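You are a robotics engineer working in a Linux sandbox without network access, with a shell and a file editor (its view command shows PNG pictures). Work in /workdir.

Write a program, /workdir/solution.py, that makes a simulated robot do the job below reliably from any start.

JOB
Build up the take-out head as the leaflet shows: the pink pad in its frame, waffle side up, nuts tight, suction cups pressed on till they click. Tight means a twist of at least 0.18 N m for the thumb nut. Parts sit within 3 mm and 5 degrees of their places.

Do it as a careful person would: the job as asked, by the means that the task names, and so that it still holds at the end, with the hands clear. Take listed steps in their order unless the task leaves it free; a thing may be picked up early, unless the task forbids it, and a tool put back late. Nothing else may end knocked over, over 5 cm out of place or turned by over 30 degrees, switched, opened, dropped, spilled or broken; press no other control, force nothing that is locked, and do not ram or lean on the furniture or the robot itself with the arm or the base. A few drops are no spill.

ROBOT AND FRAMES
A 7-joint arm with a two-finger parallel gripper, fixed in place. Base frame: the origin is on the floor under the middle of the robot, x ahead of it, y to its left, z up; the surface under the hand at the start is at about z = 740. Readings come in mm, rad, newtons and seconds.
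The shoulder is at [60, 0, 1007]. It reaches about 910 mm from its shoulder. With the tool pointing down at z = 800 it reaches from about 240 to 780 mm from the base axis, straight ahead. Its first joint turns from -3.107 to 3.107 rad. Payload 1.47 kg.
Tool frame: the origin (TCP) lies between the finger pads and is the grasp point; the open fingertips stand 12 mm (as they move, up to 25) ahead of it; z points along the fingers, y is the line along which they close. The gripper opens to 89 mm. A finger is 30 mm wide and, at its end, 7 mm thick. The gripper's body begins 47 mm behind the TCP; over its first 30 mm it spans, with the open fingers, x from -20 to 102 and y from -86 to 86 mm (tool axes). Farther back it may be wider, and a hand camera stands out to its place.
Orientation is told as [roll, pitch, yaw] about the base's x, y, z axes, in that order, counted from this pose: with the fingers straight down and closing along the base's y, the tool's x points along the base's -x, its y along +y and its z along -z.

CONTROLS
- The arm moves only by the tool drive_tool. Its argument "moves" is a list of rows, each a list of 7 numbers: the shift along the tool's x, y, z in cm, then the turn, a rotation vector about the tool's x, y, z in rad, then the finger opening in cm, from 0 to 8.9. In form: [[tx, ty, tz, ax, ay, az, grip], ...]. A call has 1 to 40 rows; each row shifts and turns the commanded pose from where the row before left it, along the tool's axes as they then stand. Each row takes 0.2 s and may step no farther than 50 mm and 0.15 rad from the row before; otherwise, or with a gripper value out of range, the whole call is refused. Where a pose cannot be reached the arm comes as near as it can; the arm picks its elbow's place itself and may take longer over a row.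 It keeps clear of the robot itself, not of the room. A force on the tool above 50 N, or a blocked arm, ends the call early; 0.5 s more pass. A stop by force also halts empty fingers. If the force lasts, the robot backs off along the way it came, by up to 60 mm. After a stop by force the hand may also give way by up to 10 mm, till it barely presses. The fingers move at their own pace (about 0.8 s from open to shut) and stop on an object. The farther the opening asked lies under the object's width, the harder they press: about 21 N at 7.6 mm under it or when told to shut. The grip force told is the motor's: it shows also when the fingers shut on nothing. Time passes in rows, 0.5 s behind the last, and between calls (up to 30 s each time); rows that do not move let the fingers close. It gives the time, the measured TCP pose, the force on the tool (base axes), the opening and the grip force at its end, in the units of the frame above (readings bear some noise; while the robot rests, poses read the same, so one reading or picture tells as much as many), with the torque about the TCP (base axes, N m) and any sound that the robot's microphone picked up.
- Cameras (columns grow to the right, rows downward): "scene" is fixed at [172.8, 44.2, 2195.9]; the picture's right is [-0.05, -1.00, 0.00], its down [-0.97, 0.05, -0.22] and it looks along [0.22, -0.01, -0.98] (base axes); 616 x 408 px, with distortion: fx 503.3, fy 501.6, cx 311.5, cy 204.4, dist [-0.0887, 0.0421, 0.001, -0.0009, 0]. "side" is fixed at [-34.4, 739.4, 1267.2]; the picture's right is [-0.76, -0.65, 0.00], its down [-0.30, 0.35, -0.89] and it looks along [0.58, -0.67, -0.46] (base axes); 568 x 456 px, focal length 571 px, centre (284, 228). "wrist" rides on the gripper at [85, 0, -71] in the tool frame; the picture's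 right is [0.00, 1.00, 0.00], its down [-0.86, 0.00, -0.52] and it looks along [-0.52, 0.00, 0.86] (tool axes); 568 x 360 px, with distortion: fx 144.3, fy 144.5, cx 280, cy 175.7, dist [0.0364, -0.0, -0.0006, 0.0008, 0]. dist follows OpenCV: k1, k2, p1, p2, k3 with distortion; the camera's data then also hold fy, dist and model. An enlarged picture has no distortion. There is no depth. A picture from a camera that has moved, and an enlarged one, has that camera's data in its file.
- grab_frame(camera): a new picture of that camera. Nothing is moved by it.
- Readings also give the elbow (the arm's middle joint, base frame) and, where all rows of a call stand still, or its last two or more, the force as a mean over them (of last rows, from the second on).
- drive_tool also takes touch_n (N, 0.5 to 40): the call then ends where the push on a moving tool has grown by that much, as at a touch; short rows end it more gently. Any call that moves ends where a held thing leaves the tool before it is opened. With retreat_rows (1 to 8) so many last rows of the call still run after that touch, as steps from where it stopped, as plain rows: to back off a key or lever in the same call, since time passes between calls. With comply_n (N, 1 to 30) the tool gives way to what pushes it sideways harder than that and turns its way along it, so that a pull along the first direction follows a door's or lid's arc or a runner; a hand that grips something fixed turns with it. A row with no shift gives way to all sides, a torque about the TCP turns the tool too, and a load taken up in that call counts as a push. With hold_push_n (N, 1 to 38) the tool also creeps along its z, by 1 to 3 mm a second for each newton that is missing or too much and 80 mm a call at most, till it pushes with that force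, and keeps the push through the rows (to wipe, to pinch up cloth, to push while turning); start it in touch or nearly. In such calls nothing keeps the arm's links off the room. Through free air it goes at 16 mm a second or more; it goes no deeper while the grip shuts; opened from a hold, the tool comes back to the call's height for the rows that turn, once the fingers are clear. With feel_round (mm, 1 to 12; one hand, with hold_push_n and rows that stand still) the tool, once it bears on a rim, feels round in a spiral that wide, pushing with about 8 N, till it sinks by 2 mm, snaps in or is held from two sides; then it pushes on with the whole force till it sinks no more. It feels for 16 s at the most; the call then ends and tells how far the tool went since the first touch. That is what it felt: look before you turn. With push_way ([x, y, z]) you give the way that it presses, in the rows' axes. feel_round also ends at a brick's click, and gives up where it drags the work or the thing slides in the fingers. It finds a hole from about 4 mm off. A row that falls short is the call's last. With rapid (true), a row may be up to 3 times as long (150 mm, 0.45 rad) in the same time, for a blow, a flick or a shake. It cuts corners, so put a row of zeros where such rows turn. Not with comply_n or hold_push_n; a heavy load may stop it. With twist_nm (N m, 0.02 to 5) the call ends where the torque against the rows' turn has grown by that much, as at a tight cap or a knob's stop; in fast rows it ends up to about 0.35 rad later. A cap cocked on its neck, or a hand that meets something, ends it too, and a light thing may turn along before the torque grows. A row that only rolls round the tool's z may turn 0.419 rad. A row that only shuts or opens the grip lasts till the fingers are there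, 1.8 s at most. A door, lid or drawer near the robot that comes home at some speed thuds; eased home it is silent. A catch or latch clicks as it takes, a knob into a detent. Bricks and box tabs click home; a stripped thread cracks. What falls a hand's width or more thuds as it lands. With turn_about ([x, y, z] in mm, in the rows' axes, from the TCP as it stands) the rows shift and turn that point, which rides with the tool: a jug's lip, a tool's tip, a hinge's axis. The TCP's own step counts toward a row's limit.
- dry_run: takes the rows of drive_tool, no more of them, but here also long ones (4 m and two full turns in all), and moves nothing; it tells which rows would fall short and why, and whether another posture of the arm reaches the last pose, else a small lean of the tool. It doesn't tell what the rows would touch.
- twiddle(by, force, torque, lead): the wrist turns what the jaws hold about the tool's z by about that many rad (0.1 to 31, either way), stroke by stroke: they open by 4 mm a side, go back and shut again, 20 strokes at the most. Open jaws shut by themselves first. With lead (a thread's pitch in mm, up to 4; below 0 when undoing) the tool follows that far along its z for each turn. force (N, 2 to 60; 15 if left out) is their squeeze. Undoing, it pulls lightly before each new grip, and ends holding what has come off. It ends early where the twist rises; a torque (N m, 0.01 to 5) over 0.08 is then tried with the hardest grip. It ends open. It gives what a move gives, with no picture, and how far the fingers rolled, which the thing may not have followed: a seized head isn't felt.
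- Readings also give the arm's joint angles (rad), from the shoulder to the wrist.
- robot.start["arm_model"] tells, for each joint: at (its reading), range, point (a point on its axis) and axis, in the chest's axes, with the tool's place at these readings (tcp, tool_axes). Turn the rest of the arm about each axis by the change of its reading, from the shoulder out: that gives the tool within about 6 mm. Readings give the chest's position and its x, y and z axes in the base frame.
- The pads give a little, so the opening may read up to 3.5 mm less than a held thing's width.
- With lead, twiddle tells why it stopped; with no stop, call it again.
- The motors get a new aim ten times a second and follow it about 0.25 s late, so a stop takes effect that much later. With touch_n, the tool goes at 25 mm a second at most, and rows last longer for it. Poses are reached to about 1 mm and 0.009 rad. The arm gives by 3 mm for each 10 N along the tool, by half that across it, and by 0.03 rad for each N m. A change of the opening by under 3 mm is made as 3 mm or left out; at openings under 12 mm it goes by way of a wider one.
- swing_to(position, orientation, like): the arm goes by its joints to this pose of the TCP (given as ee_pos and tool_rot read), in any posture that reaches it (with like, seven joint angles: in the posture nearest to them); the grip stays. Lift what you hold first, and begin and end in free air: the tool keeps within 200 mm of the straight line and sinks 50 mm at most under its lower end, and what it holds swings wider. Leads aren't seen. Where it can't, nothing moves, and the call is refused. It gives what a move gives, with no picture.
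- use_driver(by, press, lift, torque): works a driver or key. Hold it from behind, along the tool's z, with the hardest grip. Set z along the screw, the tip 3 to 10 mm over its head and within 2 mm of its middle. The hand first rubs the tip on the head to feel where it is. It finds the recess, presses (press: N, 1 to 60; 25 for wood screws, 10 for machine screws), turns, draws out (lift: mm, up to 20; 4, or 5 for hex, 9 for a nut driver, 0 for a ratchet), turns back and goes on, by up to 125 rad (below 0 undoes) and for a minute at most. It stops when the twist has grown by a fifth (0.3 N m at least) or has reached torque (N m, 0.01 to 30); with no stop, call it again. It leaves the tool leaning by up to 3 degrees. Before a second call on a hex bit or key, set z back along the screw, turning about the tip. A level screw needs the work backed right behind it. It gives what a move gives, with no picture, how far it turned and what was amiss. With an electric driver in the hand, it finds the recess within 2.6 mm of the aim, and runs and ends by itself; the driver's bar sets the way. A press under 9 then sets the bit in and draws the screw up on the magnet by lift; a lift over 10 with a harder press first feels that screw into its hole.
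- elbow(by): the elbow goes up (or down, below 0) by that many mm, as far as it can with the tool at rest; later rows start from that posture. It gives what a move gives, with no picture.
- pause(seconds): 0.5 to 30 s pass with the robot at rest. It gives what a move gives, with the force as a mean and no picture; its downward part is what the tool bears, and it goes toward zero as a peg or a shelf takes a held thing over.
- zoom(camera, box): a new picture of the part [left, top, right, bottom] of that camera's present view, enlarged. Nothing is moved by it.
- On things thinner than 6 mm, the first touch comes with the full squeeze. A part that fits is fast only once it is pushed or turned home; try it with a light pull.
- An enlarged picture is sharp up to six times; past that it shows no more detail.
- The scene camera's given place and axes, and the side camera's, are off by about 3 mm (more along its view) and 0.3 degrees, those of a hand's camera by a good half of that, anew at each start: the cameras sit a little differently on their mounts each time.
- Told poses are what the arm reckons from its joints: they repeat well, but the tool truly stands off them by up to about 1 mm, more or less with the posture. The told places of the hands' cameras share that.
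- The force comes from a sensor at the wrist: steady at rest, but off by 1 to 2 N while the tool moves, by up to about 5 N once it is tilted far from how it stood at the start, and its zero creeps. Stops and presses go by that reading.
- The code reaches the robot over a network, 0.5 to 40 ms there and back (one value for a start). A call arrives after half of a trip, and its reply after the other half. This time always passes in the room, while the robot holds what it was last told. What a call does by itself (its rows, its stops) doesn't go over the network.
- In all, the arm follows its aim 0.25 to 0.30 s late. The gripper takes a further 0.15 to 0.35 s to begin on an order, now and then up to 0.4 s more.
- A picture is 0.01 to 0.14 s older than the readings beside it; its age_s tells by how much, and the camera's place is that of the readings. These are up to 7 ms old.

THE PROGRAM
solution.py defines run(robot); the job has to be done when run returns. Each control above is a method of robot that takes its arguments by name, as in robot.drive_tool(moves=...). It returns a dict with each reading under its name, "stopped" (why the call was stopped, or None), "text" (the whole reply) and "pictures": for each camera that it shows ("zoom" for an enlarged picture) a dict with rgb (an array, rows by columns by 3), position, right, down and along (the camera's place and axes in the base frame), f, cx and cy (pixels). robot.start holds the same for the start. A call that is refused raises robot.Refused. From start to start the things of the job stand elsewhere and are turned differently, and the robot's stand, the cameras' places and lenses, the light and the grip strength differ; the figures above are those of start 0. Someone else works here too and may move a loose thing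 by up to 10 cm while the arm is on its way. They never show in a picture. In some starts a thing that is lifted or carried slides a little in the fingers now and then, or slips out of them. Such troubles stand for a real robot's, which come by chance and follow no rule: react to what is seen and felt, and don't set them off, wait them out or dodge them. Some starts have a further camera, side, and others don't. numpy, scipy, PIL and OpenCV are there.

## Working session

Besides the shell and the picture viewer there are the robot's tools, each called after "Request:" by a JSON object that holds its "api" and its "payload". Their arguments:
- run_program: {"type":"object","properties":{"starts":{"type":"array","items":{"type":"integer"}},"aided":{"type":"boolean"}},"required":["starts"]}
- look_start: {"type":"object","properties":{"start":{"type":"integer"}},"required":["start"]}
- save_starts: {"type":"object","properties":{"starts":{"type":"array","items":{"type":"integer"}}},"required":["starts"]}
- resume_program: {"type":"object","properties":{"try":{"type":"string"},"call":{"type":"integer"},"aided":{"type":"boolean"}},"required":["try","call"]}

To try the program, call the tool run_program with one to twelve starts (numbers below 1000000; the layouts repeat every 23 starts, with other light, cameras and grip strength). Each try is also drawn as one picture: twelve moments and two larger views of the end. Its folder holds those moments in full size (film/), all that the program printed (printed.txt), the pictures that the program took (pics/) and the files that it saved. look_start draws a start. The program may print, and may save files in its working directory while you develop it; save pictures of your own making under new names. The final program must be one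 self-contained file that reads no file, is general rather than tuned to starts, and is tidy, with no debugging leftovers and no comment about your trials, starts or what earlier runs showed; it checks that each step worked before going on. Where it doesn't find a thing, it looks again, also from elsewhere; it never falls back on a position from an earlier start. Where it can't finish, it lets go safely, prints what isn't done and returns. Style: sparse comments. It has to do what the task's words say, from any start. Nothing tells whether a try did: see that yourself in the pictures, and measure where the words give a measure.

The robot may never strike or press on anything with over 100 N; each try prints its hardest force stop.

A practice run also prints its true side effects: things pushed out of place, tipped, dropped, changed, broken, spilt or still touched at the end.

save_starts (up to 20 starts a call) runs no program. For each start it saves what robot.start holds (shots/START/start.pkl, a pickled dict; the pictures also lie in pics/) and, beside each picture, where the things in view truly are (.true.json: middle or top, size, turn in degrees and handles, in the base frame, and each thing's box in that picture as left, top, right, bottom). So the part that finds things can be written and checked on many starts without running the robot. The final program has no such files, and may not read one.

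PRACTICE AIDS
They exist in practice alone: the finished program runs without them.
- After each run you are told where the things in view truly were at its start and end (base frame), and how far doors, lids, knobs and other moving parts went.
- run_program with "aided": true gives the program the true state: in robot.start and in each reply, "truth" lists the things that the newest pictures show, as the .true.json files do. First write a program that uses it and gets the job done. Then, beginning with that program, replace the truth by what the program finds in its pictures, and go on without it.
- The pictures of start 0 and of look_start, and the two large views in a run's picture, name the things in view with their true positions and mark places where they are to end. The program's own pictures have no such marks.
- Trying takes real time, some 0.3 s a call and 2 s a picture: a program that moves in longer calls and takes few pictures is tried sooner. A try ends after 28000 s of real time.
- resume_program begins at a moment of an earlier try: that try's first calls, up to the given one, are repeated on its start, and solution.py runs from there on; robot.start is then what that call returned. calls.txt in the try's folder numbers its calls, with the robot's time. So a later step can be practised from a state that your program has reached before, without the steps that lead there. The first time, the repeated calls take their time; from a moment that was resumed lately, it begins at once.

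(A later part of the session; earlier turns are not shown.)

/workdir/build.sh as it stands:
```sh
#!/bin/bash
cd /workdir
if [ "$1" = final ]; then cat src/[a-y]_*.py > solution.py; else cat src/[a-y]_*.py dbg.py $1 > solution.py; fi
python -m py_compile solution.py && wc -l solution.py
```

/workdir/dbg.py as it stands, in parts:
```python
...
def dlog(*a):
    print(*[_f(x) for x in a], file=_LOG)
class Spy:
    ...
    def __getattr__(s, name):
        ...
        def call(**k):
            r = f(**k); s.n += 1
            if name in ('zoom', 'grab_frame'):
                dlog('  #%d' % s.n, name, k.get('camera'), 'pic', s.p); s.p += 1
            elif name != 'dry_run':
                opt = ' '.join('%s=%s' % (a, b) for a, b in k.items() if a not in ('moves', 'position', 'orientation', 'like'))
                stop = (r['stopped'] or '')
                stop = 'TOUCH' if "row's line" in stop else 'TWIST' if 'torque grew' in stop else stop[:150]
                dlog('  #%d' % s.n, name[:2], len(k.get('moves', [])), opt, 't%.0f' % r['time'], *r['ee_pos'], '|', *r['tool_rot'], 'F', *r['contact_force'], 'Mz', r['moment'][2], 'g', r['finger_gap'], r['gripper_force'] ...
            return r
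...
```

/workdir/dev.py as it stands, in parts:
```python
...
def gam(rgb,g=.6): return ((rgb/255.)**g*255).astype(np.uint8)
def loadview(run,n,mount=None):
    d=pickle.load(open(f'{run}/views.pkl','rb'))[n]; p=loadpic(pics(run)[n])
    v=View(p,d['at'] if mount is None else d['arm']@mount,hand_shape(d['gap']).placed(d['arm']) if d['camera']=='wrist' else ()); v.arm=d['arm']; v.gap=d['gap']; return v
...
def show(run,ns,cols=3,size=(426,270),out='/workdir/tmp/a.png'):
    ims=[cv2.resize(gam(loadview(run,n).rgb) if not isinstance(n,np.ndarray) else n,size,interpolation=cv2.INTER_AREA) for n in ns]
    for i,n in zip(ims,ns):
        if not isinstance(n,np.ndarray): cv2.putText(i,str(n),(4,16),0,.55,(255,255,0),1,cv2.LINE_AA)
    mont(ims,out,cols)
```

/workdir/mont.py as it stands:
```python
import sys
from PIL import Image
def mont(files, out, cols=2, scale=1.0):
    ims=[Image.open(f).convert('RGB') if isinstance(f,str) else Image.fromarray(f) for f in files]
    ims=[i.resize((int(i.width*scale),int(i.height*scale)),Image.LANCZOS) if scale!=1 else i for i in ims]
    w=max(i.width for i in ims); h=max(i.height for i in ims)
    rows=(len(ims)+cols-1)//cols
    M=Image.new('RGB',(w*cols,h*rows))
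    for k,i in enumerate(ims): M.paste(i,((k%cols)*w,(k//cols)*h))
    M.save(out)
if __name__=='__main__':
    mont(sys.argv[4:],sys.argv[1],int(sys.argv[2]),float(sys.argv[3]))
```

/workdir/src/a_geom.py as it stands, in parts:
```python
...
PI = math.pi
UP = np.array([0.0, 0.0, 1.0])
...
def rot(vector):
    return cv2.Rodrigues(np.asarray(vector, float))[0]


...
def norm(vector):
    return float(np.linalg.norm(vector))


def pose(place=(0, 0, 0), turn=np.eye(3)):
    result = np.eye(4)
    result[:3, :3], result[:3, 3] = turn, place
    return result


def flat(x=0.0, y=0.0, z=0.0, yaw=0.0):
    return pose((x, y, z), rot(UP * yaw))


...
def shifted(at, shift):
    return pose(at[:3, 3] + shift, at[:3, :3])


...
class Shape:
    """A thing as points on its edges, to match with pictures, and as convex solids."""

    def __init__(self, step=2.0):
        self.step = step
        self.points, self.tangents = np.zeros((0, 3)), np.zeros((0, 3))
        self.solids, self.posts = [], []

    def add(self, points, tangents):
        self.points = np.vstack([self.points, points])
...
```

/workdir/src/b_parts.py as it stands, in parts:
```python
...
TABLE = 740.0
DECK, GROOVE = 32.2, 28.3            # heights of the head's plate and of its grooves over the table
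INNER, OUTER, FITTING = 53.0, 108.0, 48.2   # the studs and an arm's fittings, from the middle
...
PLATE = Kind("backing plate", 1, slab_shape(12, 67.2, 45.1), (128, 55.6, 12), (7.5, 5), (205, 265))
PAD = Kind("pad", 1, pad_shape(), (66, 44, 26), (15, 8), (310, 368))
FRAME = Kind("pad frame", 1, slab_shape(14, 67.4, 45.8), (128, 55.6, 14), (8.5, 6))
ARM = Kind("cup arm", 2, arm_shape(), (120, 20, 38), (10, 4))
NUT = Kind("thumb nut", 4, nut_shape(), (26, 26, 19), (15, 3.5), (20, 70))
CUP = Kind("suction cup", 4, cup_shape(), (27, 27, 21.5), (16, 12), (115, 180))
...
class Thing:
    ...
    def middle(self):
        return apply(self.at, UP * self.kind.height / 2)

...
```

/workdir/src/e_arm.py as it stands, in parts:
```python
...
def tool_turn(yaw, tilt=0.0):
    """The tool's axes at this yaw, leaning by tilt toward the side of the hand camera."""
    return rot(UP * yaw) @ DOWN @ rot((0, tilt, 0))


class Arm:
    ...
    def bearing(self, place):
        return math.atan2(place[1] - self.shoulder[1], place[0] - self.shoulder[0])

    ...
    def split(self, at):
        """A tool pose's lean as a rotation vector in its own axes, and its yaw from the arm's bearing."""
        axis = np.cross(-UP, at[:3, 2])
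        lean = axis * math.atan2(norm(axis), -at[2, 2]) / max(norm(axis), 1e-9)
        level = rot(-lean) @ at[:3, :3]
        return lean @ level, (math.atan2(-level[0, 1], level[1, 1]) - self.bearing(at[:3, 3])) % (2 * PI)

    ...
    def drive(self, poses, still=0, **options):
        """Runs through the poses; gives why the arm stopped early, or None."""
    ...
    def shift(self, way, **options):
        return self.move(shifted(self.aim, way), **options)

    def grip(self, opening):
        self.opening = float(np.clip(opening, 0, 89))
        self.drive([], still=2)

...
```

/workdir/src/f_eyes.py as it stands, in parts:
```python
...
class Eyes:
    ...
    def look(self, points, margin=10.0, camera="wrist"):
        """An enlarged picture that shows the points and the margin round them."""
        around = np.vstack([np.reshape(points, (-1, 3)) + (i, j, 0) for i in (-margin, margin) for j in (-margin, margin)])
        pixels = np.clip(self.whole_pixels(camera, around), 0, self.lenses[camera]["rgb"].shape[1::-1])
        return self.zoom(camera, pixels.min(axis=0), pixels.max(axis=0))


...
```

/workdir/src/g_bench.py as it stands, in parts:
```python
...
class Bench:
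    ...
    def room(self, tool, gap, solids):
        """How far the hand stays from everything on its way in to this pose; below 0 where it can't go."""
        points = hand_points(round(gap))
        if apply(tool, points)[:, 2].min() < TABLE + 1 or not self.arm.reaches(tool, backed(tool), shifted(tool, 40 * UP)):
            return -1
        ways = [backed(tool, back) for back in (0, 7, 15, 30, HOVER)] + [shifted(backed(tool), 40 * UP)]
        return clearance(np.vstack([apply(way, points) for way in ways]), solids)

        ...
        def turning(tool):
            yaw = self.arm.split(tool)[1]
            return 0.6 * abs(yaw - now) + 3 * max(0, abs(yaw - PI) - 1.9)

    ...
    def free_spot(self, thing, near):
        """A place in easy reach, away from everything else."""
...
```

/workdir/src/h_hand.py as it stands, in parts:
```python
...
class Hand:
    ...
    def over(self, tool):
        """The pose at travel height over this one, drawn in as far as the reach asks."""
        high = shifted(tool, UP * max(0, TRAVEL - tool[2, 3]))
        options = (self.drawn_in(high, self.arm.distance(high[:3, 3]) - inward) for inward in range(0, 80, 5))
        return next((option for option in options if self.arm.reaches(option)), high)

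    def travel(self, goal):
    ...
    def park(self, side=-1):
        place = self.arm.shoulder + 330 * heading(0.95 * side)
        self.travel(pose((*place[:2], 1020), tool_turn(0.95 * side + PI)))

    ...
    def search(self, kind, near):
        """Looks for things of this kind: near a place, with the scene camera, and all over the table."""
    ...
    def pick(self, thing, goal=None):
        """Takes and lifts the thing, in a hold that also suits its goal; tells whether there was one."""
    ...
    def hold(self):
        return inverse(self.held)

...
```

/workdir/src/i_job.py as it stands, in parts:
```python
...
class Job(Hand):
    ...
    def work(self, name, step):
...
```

```bash
cd /workdir && for s in 1 2 3 4 5 6 7 8 9 11 23; do echo "== $s $(grep CALIB runs/015_start$s/log.txt | sed 's/.*-> //') rubs: $(grep '^RUB' runs/015_start$s/log.txt | awk '{print $NF}' | tr -d 'ruealse' | tr -d '\n') tighten: $(grep '^TIGHTEN' runs/015_start$s/log.txt | awk '{print $NF}' | tr -d 'ruealse' | tr -d '\n') snaps $(grep -c snap runs/015_start$s/log.txt)"; grep -B9 '^TIGHTEN' runs/015_start$s/log.txt | grep "dr 3 " | grep -o "Mz [-0-9.]*" | cut -c4- | tr '\n' ' '; echo; done; for s in 2 3 4 6 7 9; do echo == $s; grep -B3 "TROUBLE.*turned in" runs/015_start$s/log.txt | grep -v "^TROUB"| cut -c1-135;  done
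```

```text
== 1 [619.9 18.8 739.9 y1.568 l0.000] rubs: T tighten: TTTT snaps 5
0.14 0.03 0.26 0.19 0.07 0.04 0.09 0.17 0.18 0.11 -0.04 0.28 0.16 0.03 0.28 0.12 0.1 0.13 -0.01 0.25 0.16 0.08 0.1 0.25 
== 2 [619.8 219.6 739.9 y1.568 l0.000] rubs: TTTT tighten: TTTT snaps 4
0.1 0.04 0.23 0.13 0.03 0.2 0.14 0.22 0.06 0.04 0.21 0.15 0.08 0.22 0.13 0.03 0.27 0.19 0.12 0.05 0.17 0.2 0.11 -0.01 
== 3 [620.9 221.0 740.1 y1.572 l0.000] rubs: FTT tighten: TTTT snaps 4
0.2 0.09 -0.01 0.22 0.17 0.07 0.06 0.13 0.21 0.16 0.06 0.11 0.03 0.18 0.19 0.12 0.03 0.18 -0.07 0.19 0.13 0.02 0.16 0.16 
== 4 [620.7 271.0 740.0 y1.573 l0.000] rubs:  tighten: TTTT snaps 4
0.07 0.32 0.24 0.14 0.1 0.27 0.21 0.07 0.24 0.23 0.13 -0.01 0.17 0.16 0.01 0.34 0.23 0.12 0.15 0.25 0.17 0.03 0.26 0.22 
== 5 [619.2 320.5 739.9 y1.571 l0.000] rubs: TT tighten: FTTFTT snaps 6
0.02 0.03 0.01 0.02 0.02 0.02 0.11 0.24 0.29 0.19 0.04 0.39 0.16 0.11 0.16 0.25 0.27 0.16 0.0 0.02 0.02 0.02 0.01 0.01 0.03 0.04 0.1 0.21 0.35 0.19 0.17 0.11 0.24 0.33 0.23 0.13 
== 6 [619.8 168.8 739.9 y1.569 l0.000] rubs:  tighten: TFTFTT snaps 4
0.3 0.22 0.09 0.12 0.2 0.13 0.02 0.04 0.01 0.02 0.04 0.03 0.14 0.2 0.12 0.02 0.13 0.17 0.02 0.02 0.01 0.01 0.03 0.02 0.13 -0.02 0.28 0.18 0.07 0.14 0.12 0.16 0.26 0.21 0.11 0.08 
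== 7 [619.9 120.1 739.9 y1.569 l0.000] rubs: T tighten: FFTTFTFT snaps 4
-0.03 -0.02 0.02 0.03 0.04 0.02 0.05 0.08 0.06 -0.03 0.07 0.13 0.13 0.2 0.14 0.09 0.02 0.17 0.0 0.2 0.14 0.01 0.01 0.18 0.06 0.18 0.14 0.12 0.01 0.19 0.08 0.18 0.16 0.11 -0.01 0.21 0.13 0.08 0.19 0.19 0.12 0.02 0.21 0.11 -0.03 0.26 0.18 0.04 
== 8 [620.7 219.7 740.1 y1.571 l0.000] rubs:  tighten: TTTT snaps 4
0.19 0.23 0.16 0.02 0.12 0.22 0.13 0.26 0.26 0.2 0.09 0.26 0.15 0.04 0.36 0.22 0.12 0.2 0.26 0.19 0.01 0.24 0.15 0.19 
== 9 [670.1 170.2 740.0 y1.568 l0.000] rubs: TT tighten: TTFTT snaps 4
0.25 0.31 0.19 0.07 0.3 0.22 0.21 0.27 0.13 0.01 0.34 0.23 -0.01 -0.01 0.03 0.02 0.02 0.02 0.21 0.18 0.03 0.32 0.21 0.11 0.26 0.09 0.09 0.3 0.21 0.18 
== 11 [619.3 221.3 740.0 y1.573 l0.000] rubs: TTT tighten: FTTTT snaps 4
0.01 0.01 -0.02 0.02 0.01 0.01 0.15 -0.01 0.29 0.19 0.1 0.12 -0.02 0.32 0.17 0.09 0.15 0.2 0.32 0.16 0.1 0.09 0.19 0.13 0.13 0.31 0.17 0.1 0.1 0.23 
== 23 [620.1 20.0 740.1 y1.571 l0.000] rubs: TT tighten: TTTT snaps 3
0.15 0.02 0.29 0.21 0.13 0.19 0.13 0.14 0.26 0.07 0.11 0.3 0.12 0.13 0.37 0.21 0.12 0.19 0.09 0.14 0.21 0.32 0.18 0.12 
== 2
  #835 dr 3  t1197 668.2 326.0 867.2 | -0.0 0.01 -1.57 F -0.4 -0.7 -0.1 Mz -0.04 g 21.8 28.1 q3 0.27  
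  #836 zoom wrist pic 88
IN_HAND [-0.8 0.9 29.4 y-0.000 l0.002] -> ([-0.8 0.7 29.2 y-0.000 l0.002] 0.47)
== 3
  #436 dr 4  t646 620.2 113.0 858.0 | 0.0 0.0 2.89 F 0.7 -0.6 -0.1 Mz -0.02 g 26.0 26.1 q3 0.11  
  #437 zoom wrist pic 65
IN_HAND [-0.1 -0.2 36.0 y-3.142 l0.003] -> ([-0.1 0.5 35.2 y-3.142 l0.003] 0.33)
== 4
  #438 dr 4  t661 621.4 162.4 858.6 | 0.0 0.0 2.88 F -0.2 1.1 -0.3 Mz -0.01 g 26.1 28.3 q3 0.24  
  #439 zoom wrist pic 62
IN_HAND [-0.7 -0.4 35.9 y-3.142 l0.004] -> ([-0.7 0.2 44.9 y3.142 l0.005] 0.32)
== 6
  #472 dr 4  t685 619.7 60.3 859.1 | 0.0 0.01 2.88 F 0.3 0.2 0.0 Mz 0.01 g 25.2 27.9 q3 0.01  
  #473 zoom wrist pic 58
IN_HAND [-0.6 -0.0 36.5 y3.142 l0.006] -> ([-0.6 -0.4 35.8 y-3.142 l0.006] 0.35)
== 7
  #458 dr 4  t678 619.1 12.2 858.5 | 0.0 0.0 2.88 F 0.2 0.2 0.0 Mz 0.02 g 25.5 20.9 q3 0.47  
  #459 zoom wrist pic 67
IN_HAND [-0.2 -0.1 36.2 y-3.142 l0.003] -> ([-0.2 -0.5 35.4 y3.142 l0.003] 0.38)
== 9
  #142 dr 3  t211 669.9 117.1 874.3 | 0.0 -0.0 -1.58 F -0.4 0.2 -0.3 Mz 0.0 g 25.2 28.1 q3 -0.1  
  #143 zoom wrist pic 34
IN_HAND [0.0 -0.0 35.9 y-3.142 l0.002] -> ([0.0 -0.6 35.6 y3.142 l0.002] 0.36)
```

```bash
cd /workdir && python - <<'E'
from dev import *
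ims=[]
for s,n in ((3,64),(3,65),(4,62),(9,34),(2,88)): ims.append(gam(loadview(f'runs/015_start{s}',n).rgb))
for s in (5,23):
    r=f'runs/015_start{s}'; log=open(r+'/log.txt').read().split('\n')
    ns=[int(log[i-1].split()[-1]) for i,l in enumerate(log) if l.startswith('EXAMINE <suction')]
    ims+= [gam(loadview(r,n).rgb) for n in ns[-2:]]
show('',ims,3)
E
grep -A14 "TROUBLE in lay the cup arm slipped" runs/015_start9/log.txt | cut -c1-150 | head -5;  grep -B12 -A3 "TROUBLE.*can't get at the place" runs/015_start9/log.txt | cut -c1-150; grep -B6 -A22 "TROUBLE.*missed" runs/015_start7/log.txt | grep -v "zoom" | cut -c1-140 | head -24
```

```text
TROUBLE in lay the cup arm slipped out of the fingers
RECOVER
  #393 dr 2  t603 630.5 -36.8 885.9 | 0.0 -0.0 -3.1 F -0.1 0.0 1.0 Mz -0.01 g 6.0 0.1 q3 -0.18  
  #394 dr 4  t604 629.7 -36.7 915.5 | 0.0 0.0 -3.1 F -0.1 0.1 0.6 Mz 0.0 g 6.0 0.0 q3 -0.18  
LAY cup arm [669.9 62.2 768.3 y3.139 l0.000] 28.5
  #433 el 0 by=150 t657 771.5 -145.6 884.7 | -0.0 0.17 1.73 F -0.7 0.0 0.8 Mz 0.02 g 29.3 0.0 q3 -0.4  
  #434 dr 5  t658 770.2 -146.4 816.8 | 0.0 0.17 1.73 F -0.6 -0.1 0.8 Mz 0.01 g 29.3 0.0 q3 -0.39  
  #435 zoom wrist pic 61
EXAMINE <cup arm [776.7 -182.8 740.0 y1.731 l0.000]> [776.7 -182.8 740.0 y1.731 l0.000] -> ([775.9 -183.0 740.1 y1.727 l0.000] 0.91)
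  #436 dr 1  t660 770.4 -147.6 801.8 | -0.0 0.17 1.73 F -0.7 -0.3 1.2 Mz -0.01 g 29.3 0.1 q3 -0.39  
APPROACH <cup arm [775.9 -183.0 740.1 y1.727 l0.000]> . -> [770.7 -150.0 769.8 y-1.415 l0.170]
  #437 dr 7 touch_n=5 t662 770.2 -150.5 769.2 | 0.01 0.17 1.72 F -0.3 -0.3 1.2 Mz 0.01 g 29.3 0.1 q3 -0.39  
  #438 dr 2  t663 770.3 -150.4 769.3 | 0.01 0.17 1.72 F -0.7 -0.1 1.3 Mz 0.02 g 20.0 27.7 q3 -0.39  
  #439 zoom wrist pic 62
IN_HAND [27.5 0.0 34.5 y3.142 l0.174] -> ([27.7 0.1 34.5 y-3.142 l0.174] 0.88)
  #440 dr 3  t665 770.8 -149.9 809.6 | 0.01 0.17 1.72 F -0.8 -0.2 -0.5 Mz 0.02 g 20.0 28.2 q3 -0.39  
INSERT [670.4 278.2 768.3 y3.139 l0.000] 28.5 1.6 6.0
TROUBLE in lay the hand can't get at the place of the cup arm
RECOVER
  #441 dr 7  t667 770.5 -149.8 864.9 | 0.01 0.17 1.72 F -0.7 -0.2 -0.4 Mz 0.0 g 20.0 27.6 q3 -0.39  
SET_DOWN
EXAMINE <thumb nut [538.9 21.8 740.0 y1.571 l0.000]> [538.9 21.8 740.0 y1.571 l0.000] -> ([538.5 22.0 740.0 y1.571 l0.000] 0.95)
  #106 dr 1  t164 538.8 21.5 808.8 | 0.0 -0.0 1.31 F 0.8 0.0 0.2 Mz 0.02 g 35.1 0.1 q3 -0.37  
APPROACH <thumb nut [538.5 22.0 740.0 y1.571 l0.000]> . -> [538.5 22.0 776.3 y-1.833 l0.000]
  #107 dr 7 touch_n=5 t166 538.2 21.7 776.3 | 0.0 -0.0 1.31 F 0.3 -0.1 0.0 Mz 0.0 g 35.1 0.0 q3 -0.34  
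  #108 dr 2  t168 538.1 21.8 776.3 | 0.0 -0.0 1.31 F 0.4 -0.2 0.0 Mz 0.0 g 0.0 16.2 q3 -0.34  
TROUBLE in take the fingers missed the thumb nut
TROUBLE in screw the fingers missed the thumb nut
RECOVER
  #109 dr 2  t169 538.1 21.8 776.3 | 0.0 -0.0 1.31 F 0.5 -0.2 0.1 Mz 0.0 g 6.0 0.1 q3 -0.34  
  #110 dr 4  t171 538.6 21.8 806.2 | 0.0 -0.0 1.31 F 0.4 0.0 0.1 Mz 0.0 g 6.0 0.1 q3 -0.37  
SCREW [619.8 67.1 798.1 y1.569 l0.000] 14.8
TAKE thumb nut [619.8 67.1 798.1 y1.569 l0.000]
PICK <thumb nut [502.3 179.7 740.0 y1.571 l0.000]> [619.8 67.1 798.1 y1.569 l0.000]
  #111 dr 7  t173 503.1 180.2 884.9 | 0.0 0.0 1.83 F 0.5 0.2 -0.1 Mz -0.01 g 34.8 0.1 q3 -0.21  
  #112 el 0 by=150 t174 503.2 180.0 884.9 | 0.0 0.0 1.83 F 0.4 -0.1 0.0 Mz -0.01 g 34.8 0.0 q3 -0.21  
  #113 dr 5  t175 502.4 179.4 824.3 | -0.0 0.0 1.84 F 0.3 -0.2 0.2 Mz 0.0 g 34.8 0.1 q3 -0.2  
EXAMINE <thumb nut [502.3 179.7 740.0 y1.571 l0.000]> [502.3 179.7 740.0 y1.571 l0.000] -> ([500.1 179.6 739.9 y1.571 l0.000] 0.93)
  #115 dr 1  t177 500.4 180.0 808.0 | -0.0 0.0 1.84 F 0.5 -0.3 0.2 Mz -0.01 g 34.8 0.1 q3 -0.19  
APPROACH <thumb nut [500.1 179.6 739.9 y1.571 l0.000]> . -> [500.1 179.6 776.2 y-1.309 l0.000]
  #116 dr 7 touch_n=5 t179 500.7 179.9 775.7 | 0.0 0.0 1.83 F 0.5 -0.1 0.2 Mz -0.01 g 34.8 0.0 q3 -0.18  
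  #117 dr 2  t180 500.9 179.9 775.8 | 0.0 0.0 1.83 F 0.4 -0.1 0.3 Mz -0.01 g 26.1 20.8 q3 -0.18  
IN_HAND [0.0 0.0 35.9 y3.142 l0.001] -> ([-0.5 -0.1 35.9 y3.142 l0.001] 0.7)
  #119 dr 3  t182 500.3 179.7 816.0 | -0.0 0.0 1.83 F 0.5 0.1 -0.4 Mz 0.0 g 26.1 20.3 q3 -0.19  
INSERT [619.8 67.1 798.1 y1.569 l0.000] 14.8 12.3 3.0
```

View /workdir/tmp/a.png

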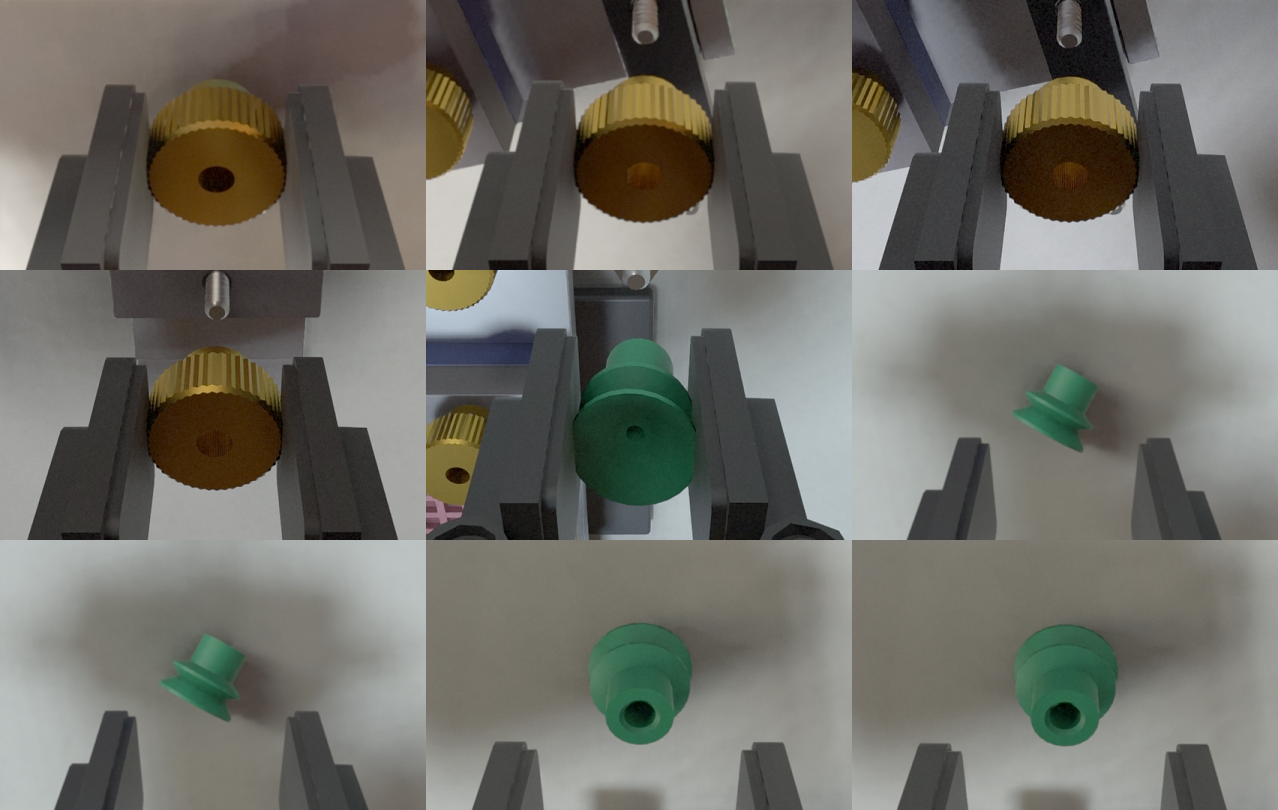

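```bash
cd /workdir
cat runs/015_start*/log.txt | grep -A2 "^EXAMINE" | grep -B2 "^APPROACH" | grep "^EXAMINE" | sed -E 's/EXAMINE <([a-z ]+) \[.* ([0-9.]+)\)$/\1 \2/' | awk '{k=$(NF-1); v=$NF; a[k]=a[k]" "v} END{for(k in a) print k, a[k]}' | while read k r; do echo $k $(echo $r | tr ' ' '\n' | sort -n | head -8); done
cat > exp_drop.py <<'E'

import random
def views_of(self, place, half, top):
    arm, bench, views, used = self.arm, self.bench, [], []
    place, solids = np.array([*place[:2], TABLE + 20]), bench.solids()
    for side in (-1.9, 0, 1.9):
        ways = sorted(itertools.product(np.arange(-5, 6) * 0.38, (0, 0.3, 0.6, 0.85)), key=lambda way: abs(way[0] - side) + 2 * way[1])
        for yaw, tilt in ways:
            turn = tool_turn(arm.bearing(place) + PI + yaw, tilt)
            tool = pose(place - turn @ (15, 0, 135 + 50 * tilt), turn)
            if all(abs(yaw - other) > 0.5 for other in used) and bench.room(tool, 30, solids) > 8:
                used.append(yaw); arm.opening = 30
                self.travel(tool)
                views.append(self.eyes.look([place - 20 * UP, place + top * UP], half))
                break
    return views
def run(robot):
    spy = Spy(robot); job = Job(spy); job.troubled = False
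    seed = int(abs(robot.start['pictures']['scene']['position'][0]) * 1000); rnd = random.Random(seed)
    truth = {}
    zoom = robot.zoom
    cases = []
    steps = job.steps()
    job.work(*next(steps))
    key = round(job.bench.head[1, 3] / 50) + round(sum(t.at[0, 3] for t in job.bench.loose) / 37)
    stage = (0, 1, 2, 2, 3, 3)[key % 6]
    print('stage', stage)
    for k in range(stage): job.work(*next(steps))
    head = job.bench.head
    order = {0: [PLATE, ARM, FRAME, PAD, ARM], 1: [PAD, FRAME, ARM, ARM], 2: [FRAME, ARM, ARM], 3: [ARM, ARM]}[stage] + [NUT, CUP, NUT, CUP, NUT, CUP]
    done = []
    for n, kind in enumerate(order):
        try:
            things = [t for t in job.bench.loose if t.kind is kind and t not in done]
            goal = {ARM: head @ flat(rnd.choice((-1, 1)) * OUTER, 0, GROOVE, PI / 2), NUT: head @ flat(rnd.choice((-53, 53, 108)), 0, 60),
                    CUP: head @ flat(rnd.choice((-1, 1)) * OUTER, rnd.choice((-48, 48)), 60)}.get(kind, head @ flat(z=DECK))
            thing = next((t for t in things if job.pick(t)), None)
            if thing is None: continue
            onhead = n == 0 or (kind is ARM and stage == 3) or (kind.round and rnd.random() < .5)
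            if onhead: spot = goal @ flat(rnd.uniform(-25, 25), rnd.uniform(-25, 25), 0, rnd.uniform(-.4, .4))
            else: spot = flat(*job.bench.free_spot(thing, job.arm.at[:3, 3]), rnd.uniform(-3, 3))
            tools = [spot @ flat(yaw=t) @ job.hold() for t in kind.turns]
            tool = job.over(min(tools, key=lambda t: abs(job.arm.split(t)[1] - PI)))
            if not onhead and not kind.round: tool = tool @ pose(turn=rot((rnd.uniform(-.5, .5), rnd.uniform(-.2, .2), 0)))
            job.travel(shifted(tool, (-30, 0, 10)))
            job.thing = None; job.arm.opening = kind.width + 25
            job.arm.shift(np.array([45., 0, 0]), step=12)
            job.arm.drive([], still=8)
            job.park()
            r = spy.grab_frame(camera='scene'); spy.p -= 1
            tr = [t for t in r['truth'] if kind.name in t['name']]
            known = [t.middle() for t in job.bench.loose + job.bench.built if t.kind is kind]
            t = max(tr, key=lambda t: min([norm(np.array(t['centre']) - m) for m in known] + [999]))
            c = np.array(t['centre']); p0 = spy.p
            dlog('CASE', kind, str(t))
            job.eyes.look([c + (i, j, 0) for i in (-115, 115) for j in (-210, 210)], 45, 'scene')
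            vs = views_of(job, c + (rnd.uniform(-6, 6), rnd.uniform(-6, 6), 0), kind.length / 2 + 20, 50)
            cases.append(dict(kind=kind.name, truth=t, pics=list(range(p0, spy.p)), head=head, leaflet=job.bench.leaflet, mount=job.eyes.mount,
                              loose=[(x.kind.name, x.at) for x in job.bench.loose], built=[(x.kind.name, x.at) for x in job.bench.built]))
            _pk.dump(cases, open('cases.pkl', 'wb'))
            thing.at = flat(c[0], c[1], c[2] - kind.height / 2, math.radians(t['yaw']) + PI / 2 * (kind is ARM)); job.bench.loose.append(thing); done.append(thing)
        except Exception as e:
            dlog('EXC', repr(e)); job.thing = None
            job.arm.grip(70); job.arm.shift(UP * 60)
    job.park()
E
./build.sh exp_drop.py && cat shots/0/pics/000_scene.true.json 2>/dev/null | head -c 600; ls shots/0
```

```text
nut 0.8 0.81 0.82 0.82 0.83 0.84 0.84 0.84
pad 0.78 0.82 0.84 0.84 0.85 0.86 0.86 0.86
plate 0.81 0.82 0.83 0.89 0.89 0.91 0.92 0.93
arm 0.8 0.83 0.84 0.85 0.86 0.86 0.87 0.87
frame 0.78 0.86 0.86 0.88 0.9 0.9 0.92 0.94
cup 0.82 0.85 0.86 0.86 0.87 0.87 0.87 0.87
1562 solution.py
{"time_s": 0.0, "things": [{"name": "backing plate", "centre": [369.0, 247.0, 746.0], "size": [128.0, 56.0, 12.0], "yaw": 30.0, "tilt": 0, "foot_top_z": [740.0, 752.0], "box": [222, 232, 257, 273]}, {"name": "pink waffle pad", "centre": [527.0, 234.0, 753.0], "size": [66.0, 44.0, 26.0], "yaw": -27.0, "tilt": 0, "foot_top_z": [740.0, 766.0]}, {"name": "pad frame", "centre": [651.0, 389.0, 747.0], "size": [128.0, 56.0, 14.0], "yaw": 108.0, "tilt": 0, "foot_top_z": [740.0, 754.0], "box": [165, 143, 211, 175]}, {"name": "cup arm", "centre": [459.0, 24.0, 759.0], "size": [20.0, 120.0, 38.0], "yaw":pics
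start.pkl
```

```bash
cd /workdir && ls && wc -l src/*.py && cat build.sh && cat exp_drop.py
```

```text
__pycache__
ba.py
ba2.py
build.sh
dbg.py
dev.py
ed.py
exp.py
exp_drop.py
explib.py
mont.py
ortho_test.py
pics
runs
shots
solution.py
src
start0
t1.py
t10.py
t11.py
t12.py
t13.py
t2.py
t3.py
t4.py
t5.py
t6.py
t7.py
t8.py
t9.py
tmp
  172 src/a_geom.py
  126 src/b_parts.py
  175 src/c_fit.py
  100 src/d_find.py
  127 src/e_arm.py
   58 src/f_eyes.py
  138 src/g_bench.py
  309 src/h_hand.py
  232 src/i_job.py
 1437 total
#!/bin/bash
cd /workdir
if [ "$1" = final ]; then cat src/[a-y]_*.py > solution.py; else cat src/[a-y]_*.py dbg.py $1 > solution.py; fi
python -m py_compile solution.py && wc -l solution.py

import random
def views_of(self, place, half, top):
    arm, bench, views, used = self.arm, self.bench, [], []
    place, solids = np.array([*place[:2], TABLE + 20]), bench.solids()
    for side in (-1.9, 0, 1.9):
        ways = sorted(itertools.product(np.arange(-5, 6) * 0.38, (0, 0.3, 0.6, 0.85)), key=lambda way: abs(way[0] - side) + 2 * way[1])
        for yaw, tilt in ways:
            turn = tool_turn(arm.bearing(place) + PI + yaw, tilt)
            tool = pose(place - turn @ (15, 0, 135 + 50 * tilt), turn)
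            if all(abs(yaw - other) > 0.5 for other in used) and bench.room(tool, 30, solids) > 8:
                used.append(yaw); arm.opening = 30
                self.travel(tool)
                views.append(self.eyes.look([place - 20 * UP, place + top * UP], half))
                break
    return views
def run(robot):
    spy = Spy(robot); job = Job(spy); job.troubled = False
    seed = int(abs(robot.start['pictures']['scene']['position'][0]) * 1000); rnd = random.Random(seed)
    truth = {}
    zoom = robot.zoom
    cases = []
    steps = job.steps()
    job.work(*next(steps))
    key = round(job.bench.head[1, 3] / 50) + round(sum(t.at[0, 3] for t in job.bench.loose) / 37)
    stage = (0, 1, 2, 2, 3, 3)[key % 6]
    print('stage', stage)
    for k in range(stage): job.work(*next(steps))
    head = job.bench.head
    order = {0: [PLATE, ARM, FRAME, PAD, ARM], 1: [PAD, FRAME, ARM, ARM], 2: [FRAME, ARM, ARM], 3: [ARM, ARM]}[stage] + [NUT, CUP, NUT, CUP, NUT, CUP]
    done = []
    for n, kind in enumerate(order):
        try:
            things = [t for t in job.bench.loose if t.kind is kind and t not in done]
            goal = {ARM: head @ flat(rnd.choice((-1, 1)) * OUTER, 0, GROOVE, PI / 2), NUT: head @ flat(rnd.choice((-53, 53, 108)), 0, 60),
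                    CUP: head @ flat(rnd.choice((-1, 1)) * OUTER, rnd.choice((-48, 48)), 60)}.get(kind, head @ flat(z=DECK))
            thing = next((t for t in things if job.pick(t)), None)
            if thing is None: continue
            onhead = n == 0 or (kind is ARM and stage == 3) or (kind.round and rnd.random() < .5)
            if onhead: spot = goal @ flat(rnd.uniform(-25, 25), rnd.uniform(-25, 25), 0, rnd.uniform(-.4, .4))
            else: spot = flat(*job.bench.free_spot(thing, job.arm.at[:3, 3]), rnd.uniform(-3, 3))
            tools = [spot @ flat(yaw=t) @ job.hold() for t in kind.turns]
            tool = job.over(min(tools, key=lambda t: abs(job.arm.split(t)[1] - PI)))
            if not onhead and not kind.round: tool = tool @ pose(turn=rot((rnd.uniform(-.5, .5), rnd.uniform(-.2, .2), 0)))
            job.travel(shifted(tool, (-30, 0, 10)))
            job.thing = None; job.arm.opening = kind.width + 25
            job.arm.shift(np.array([45., 0, 0]), step=12)
            job.arm.drive([], still=8)
            job.park()
            r = spy.grab_frame(camera='scene'); spy.p -= 1
            tr = [t for t in r['truth'] if kind.name in t['name']]
            known = [t.middle() for t in job.bench.loose + job.bench.built if t.kind is kind]
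            t = max(tr, key=lambda t: min([norm(np.array(t['centre']) - m) for m in known] + [999]))
            c = np.array(t['centre']); p0 = spy.p
            dlog('CASE', kind, str(t))
            job.eyes.look([c + (i, j, 0) for i in (-115, 115) for j in (-210, 210)], 45, 'scene')
            vs = views_of(job, c + (rnd.uniform(-6, 6), rnd.uniform(-6, 6), 0), kind.length / 2 + 20, 50)
            cases.append(dict(kind=kind.name, truth=t, pics=list(range(p0, spy.p)), head=head, leaflet=job.bench.leaflet, mount=job.eyes.mount,
                              loose=[(x.kind.name, x.at) for x in job.bench.loose], built=[(x.kind.name, x.at) for x in job.bench.built]))
            _pk.dump(cases, open('cases.pkl', 'wb'))
            thing.at = flat(c[0], c[1], c[2] - kind.height / 2, math.radians(t['yaw']) + PI / 2 * (kind is ARM)); job.bench.loose.append(thing); done.append(thing)
        except Exception as e:
            dlog('EXC', repr(e)); job.thing = None
            job.arm.grip(70); job.arm.shift(UP * 60)
    job.park()
```

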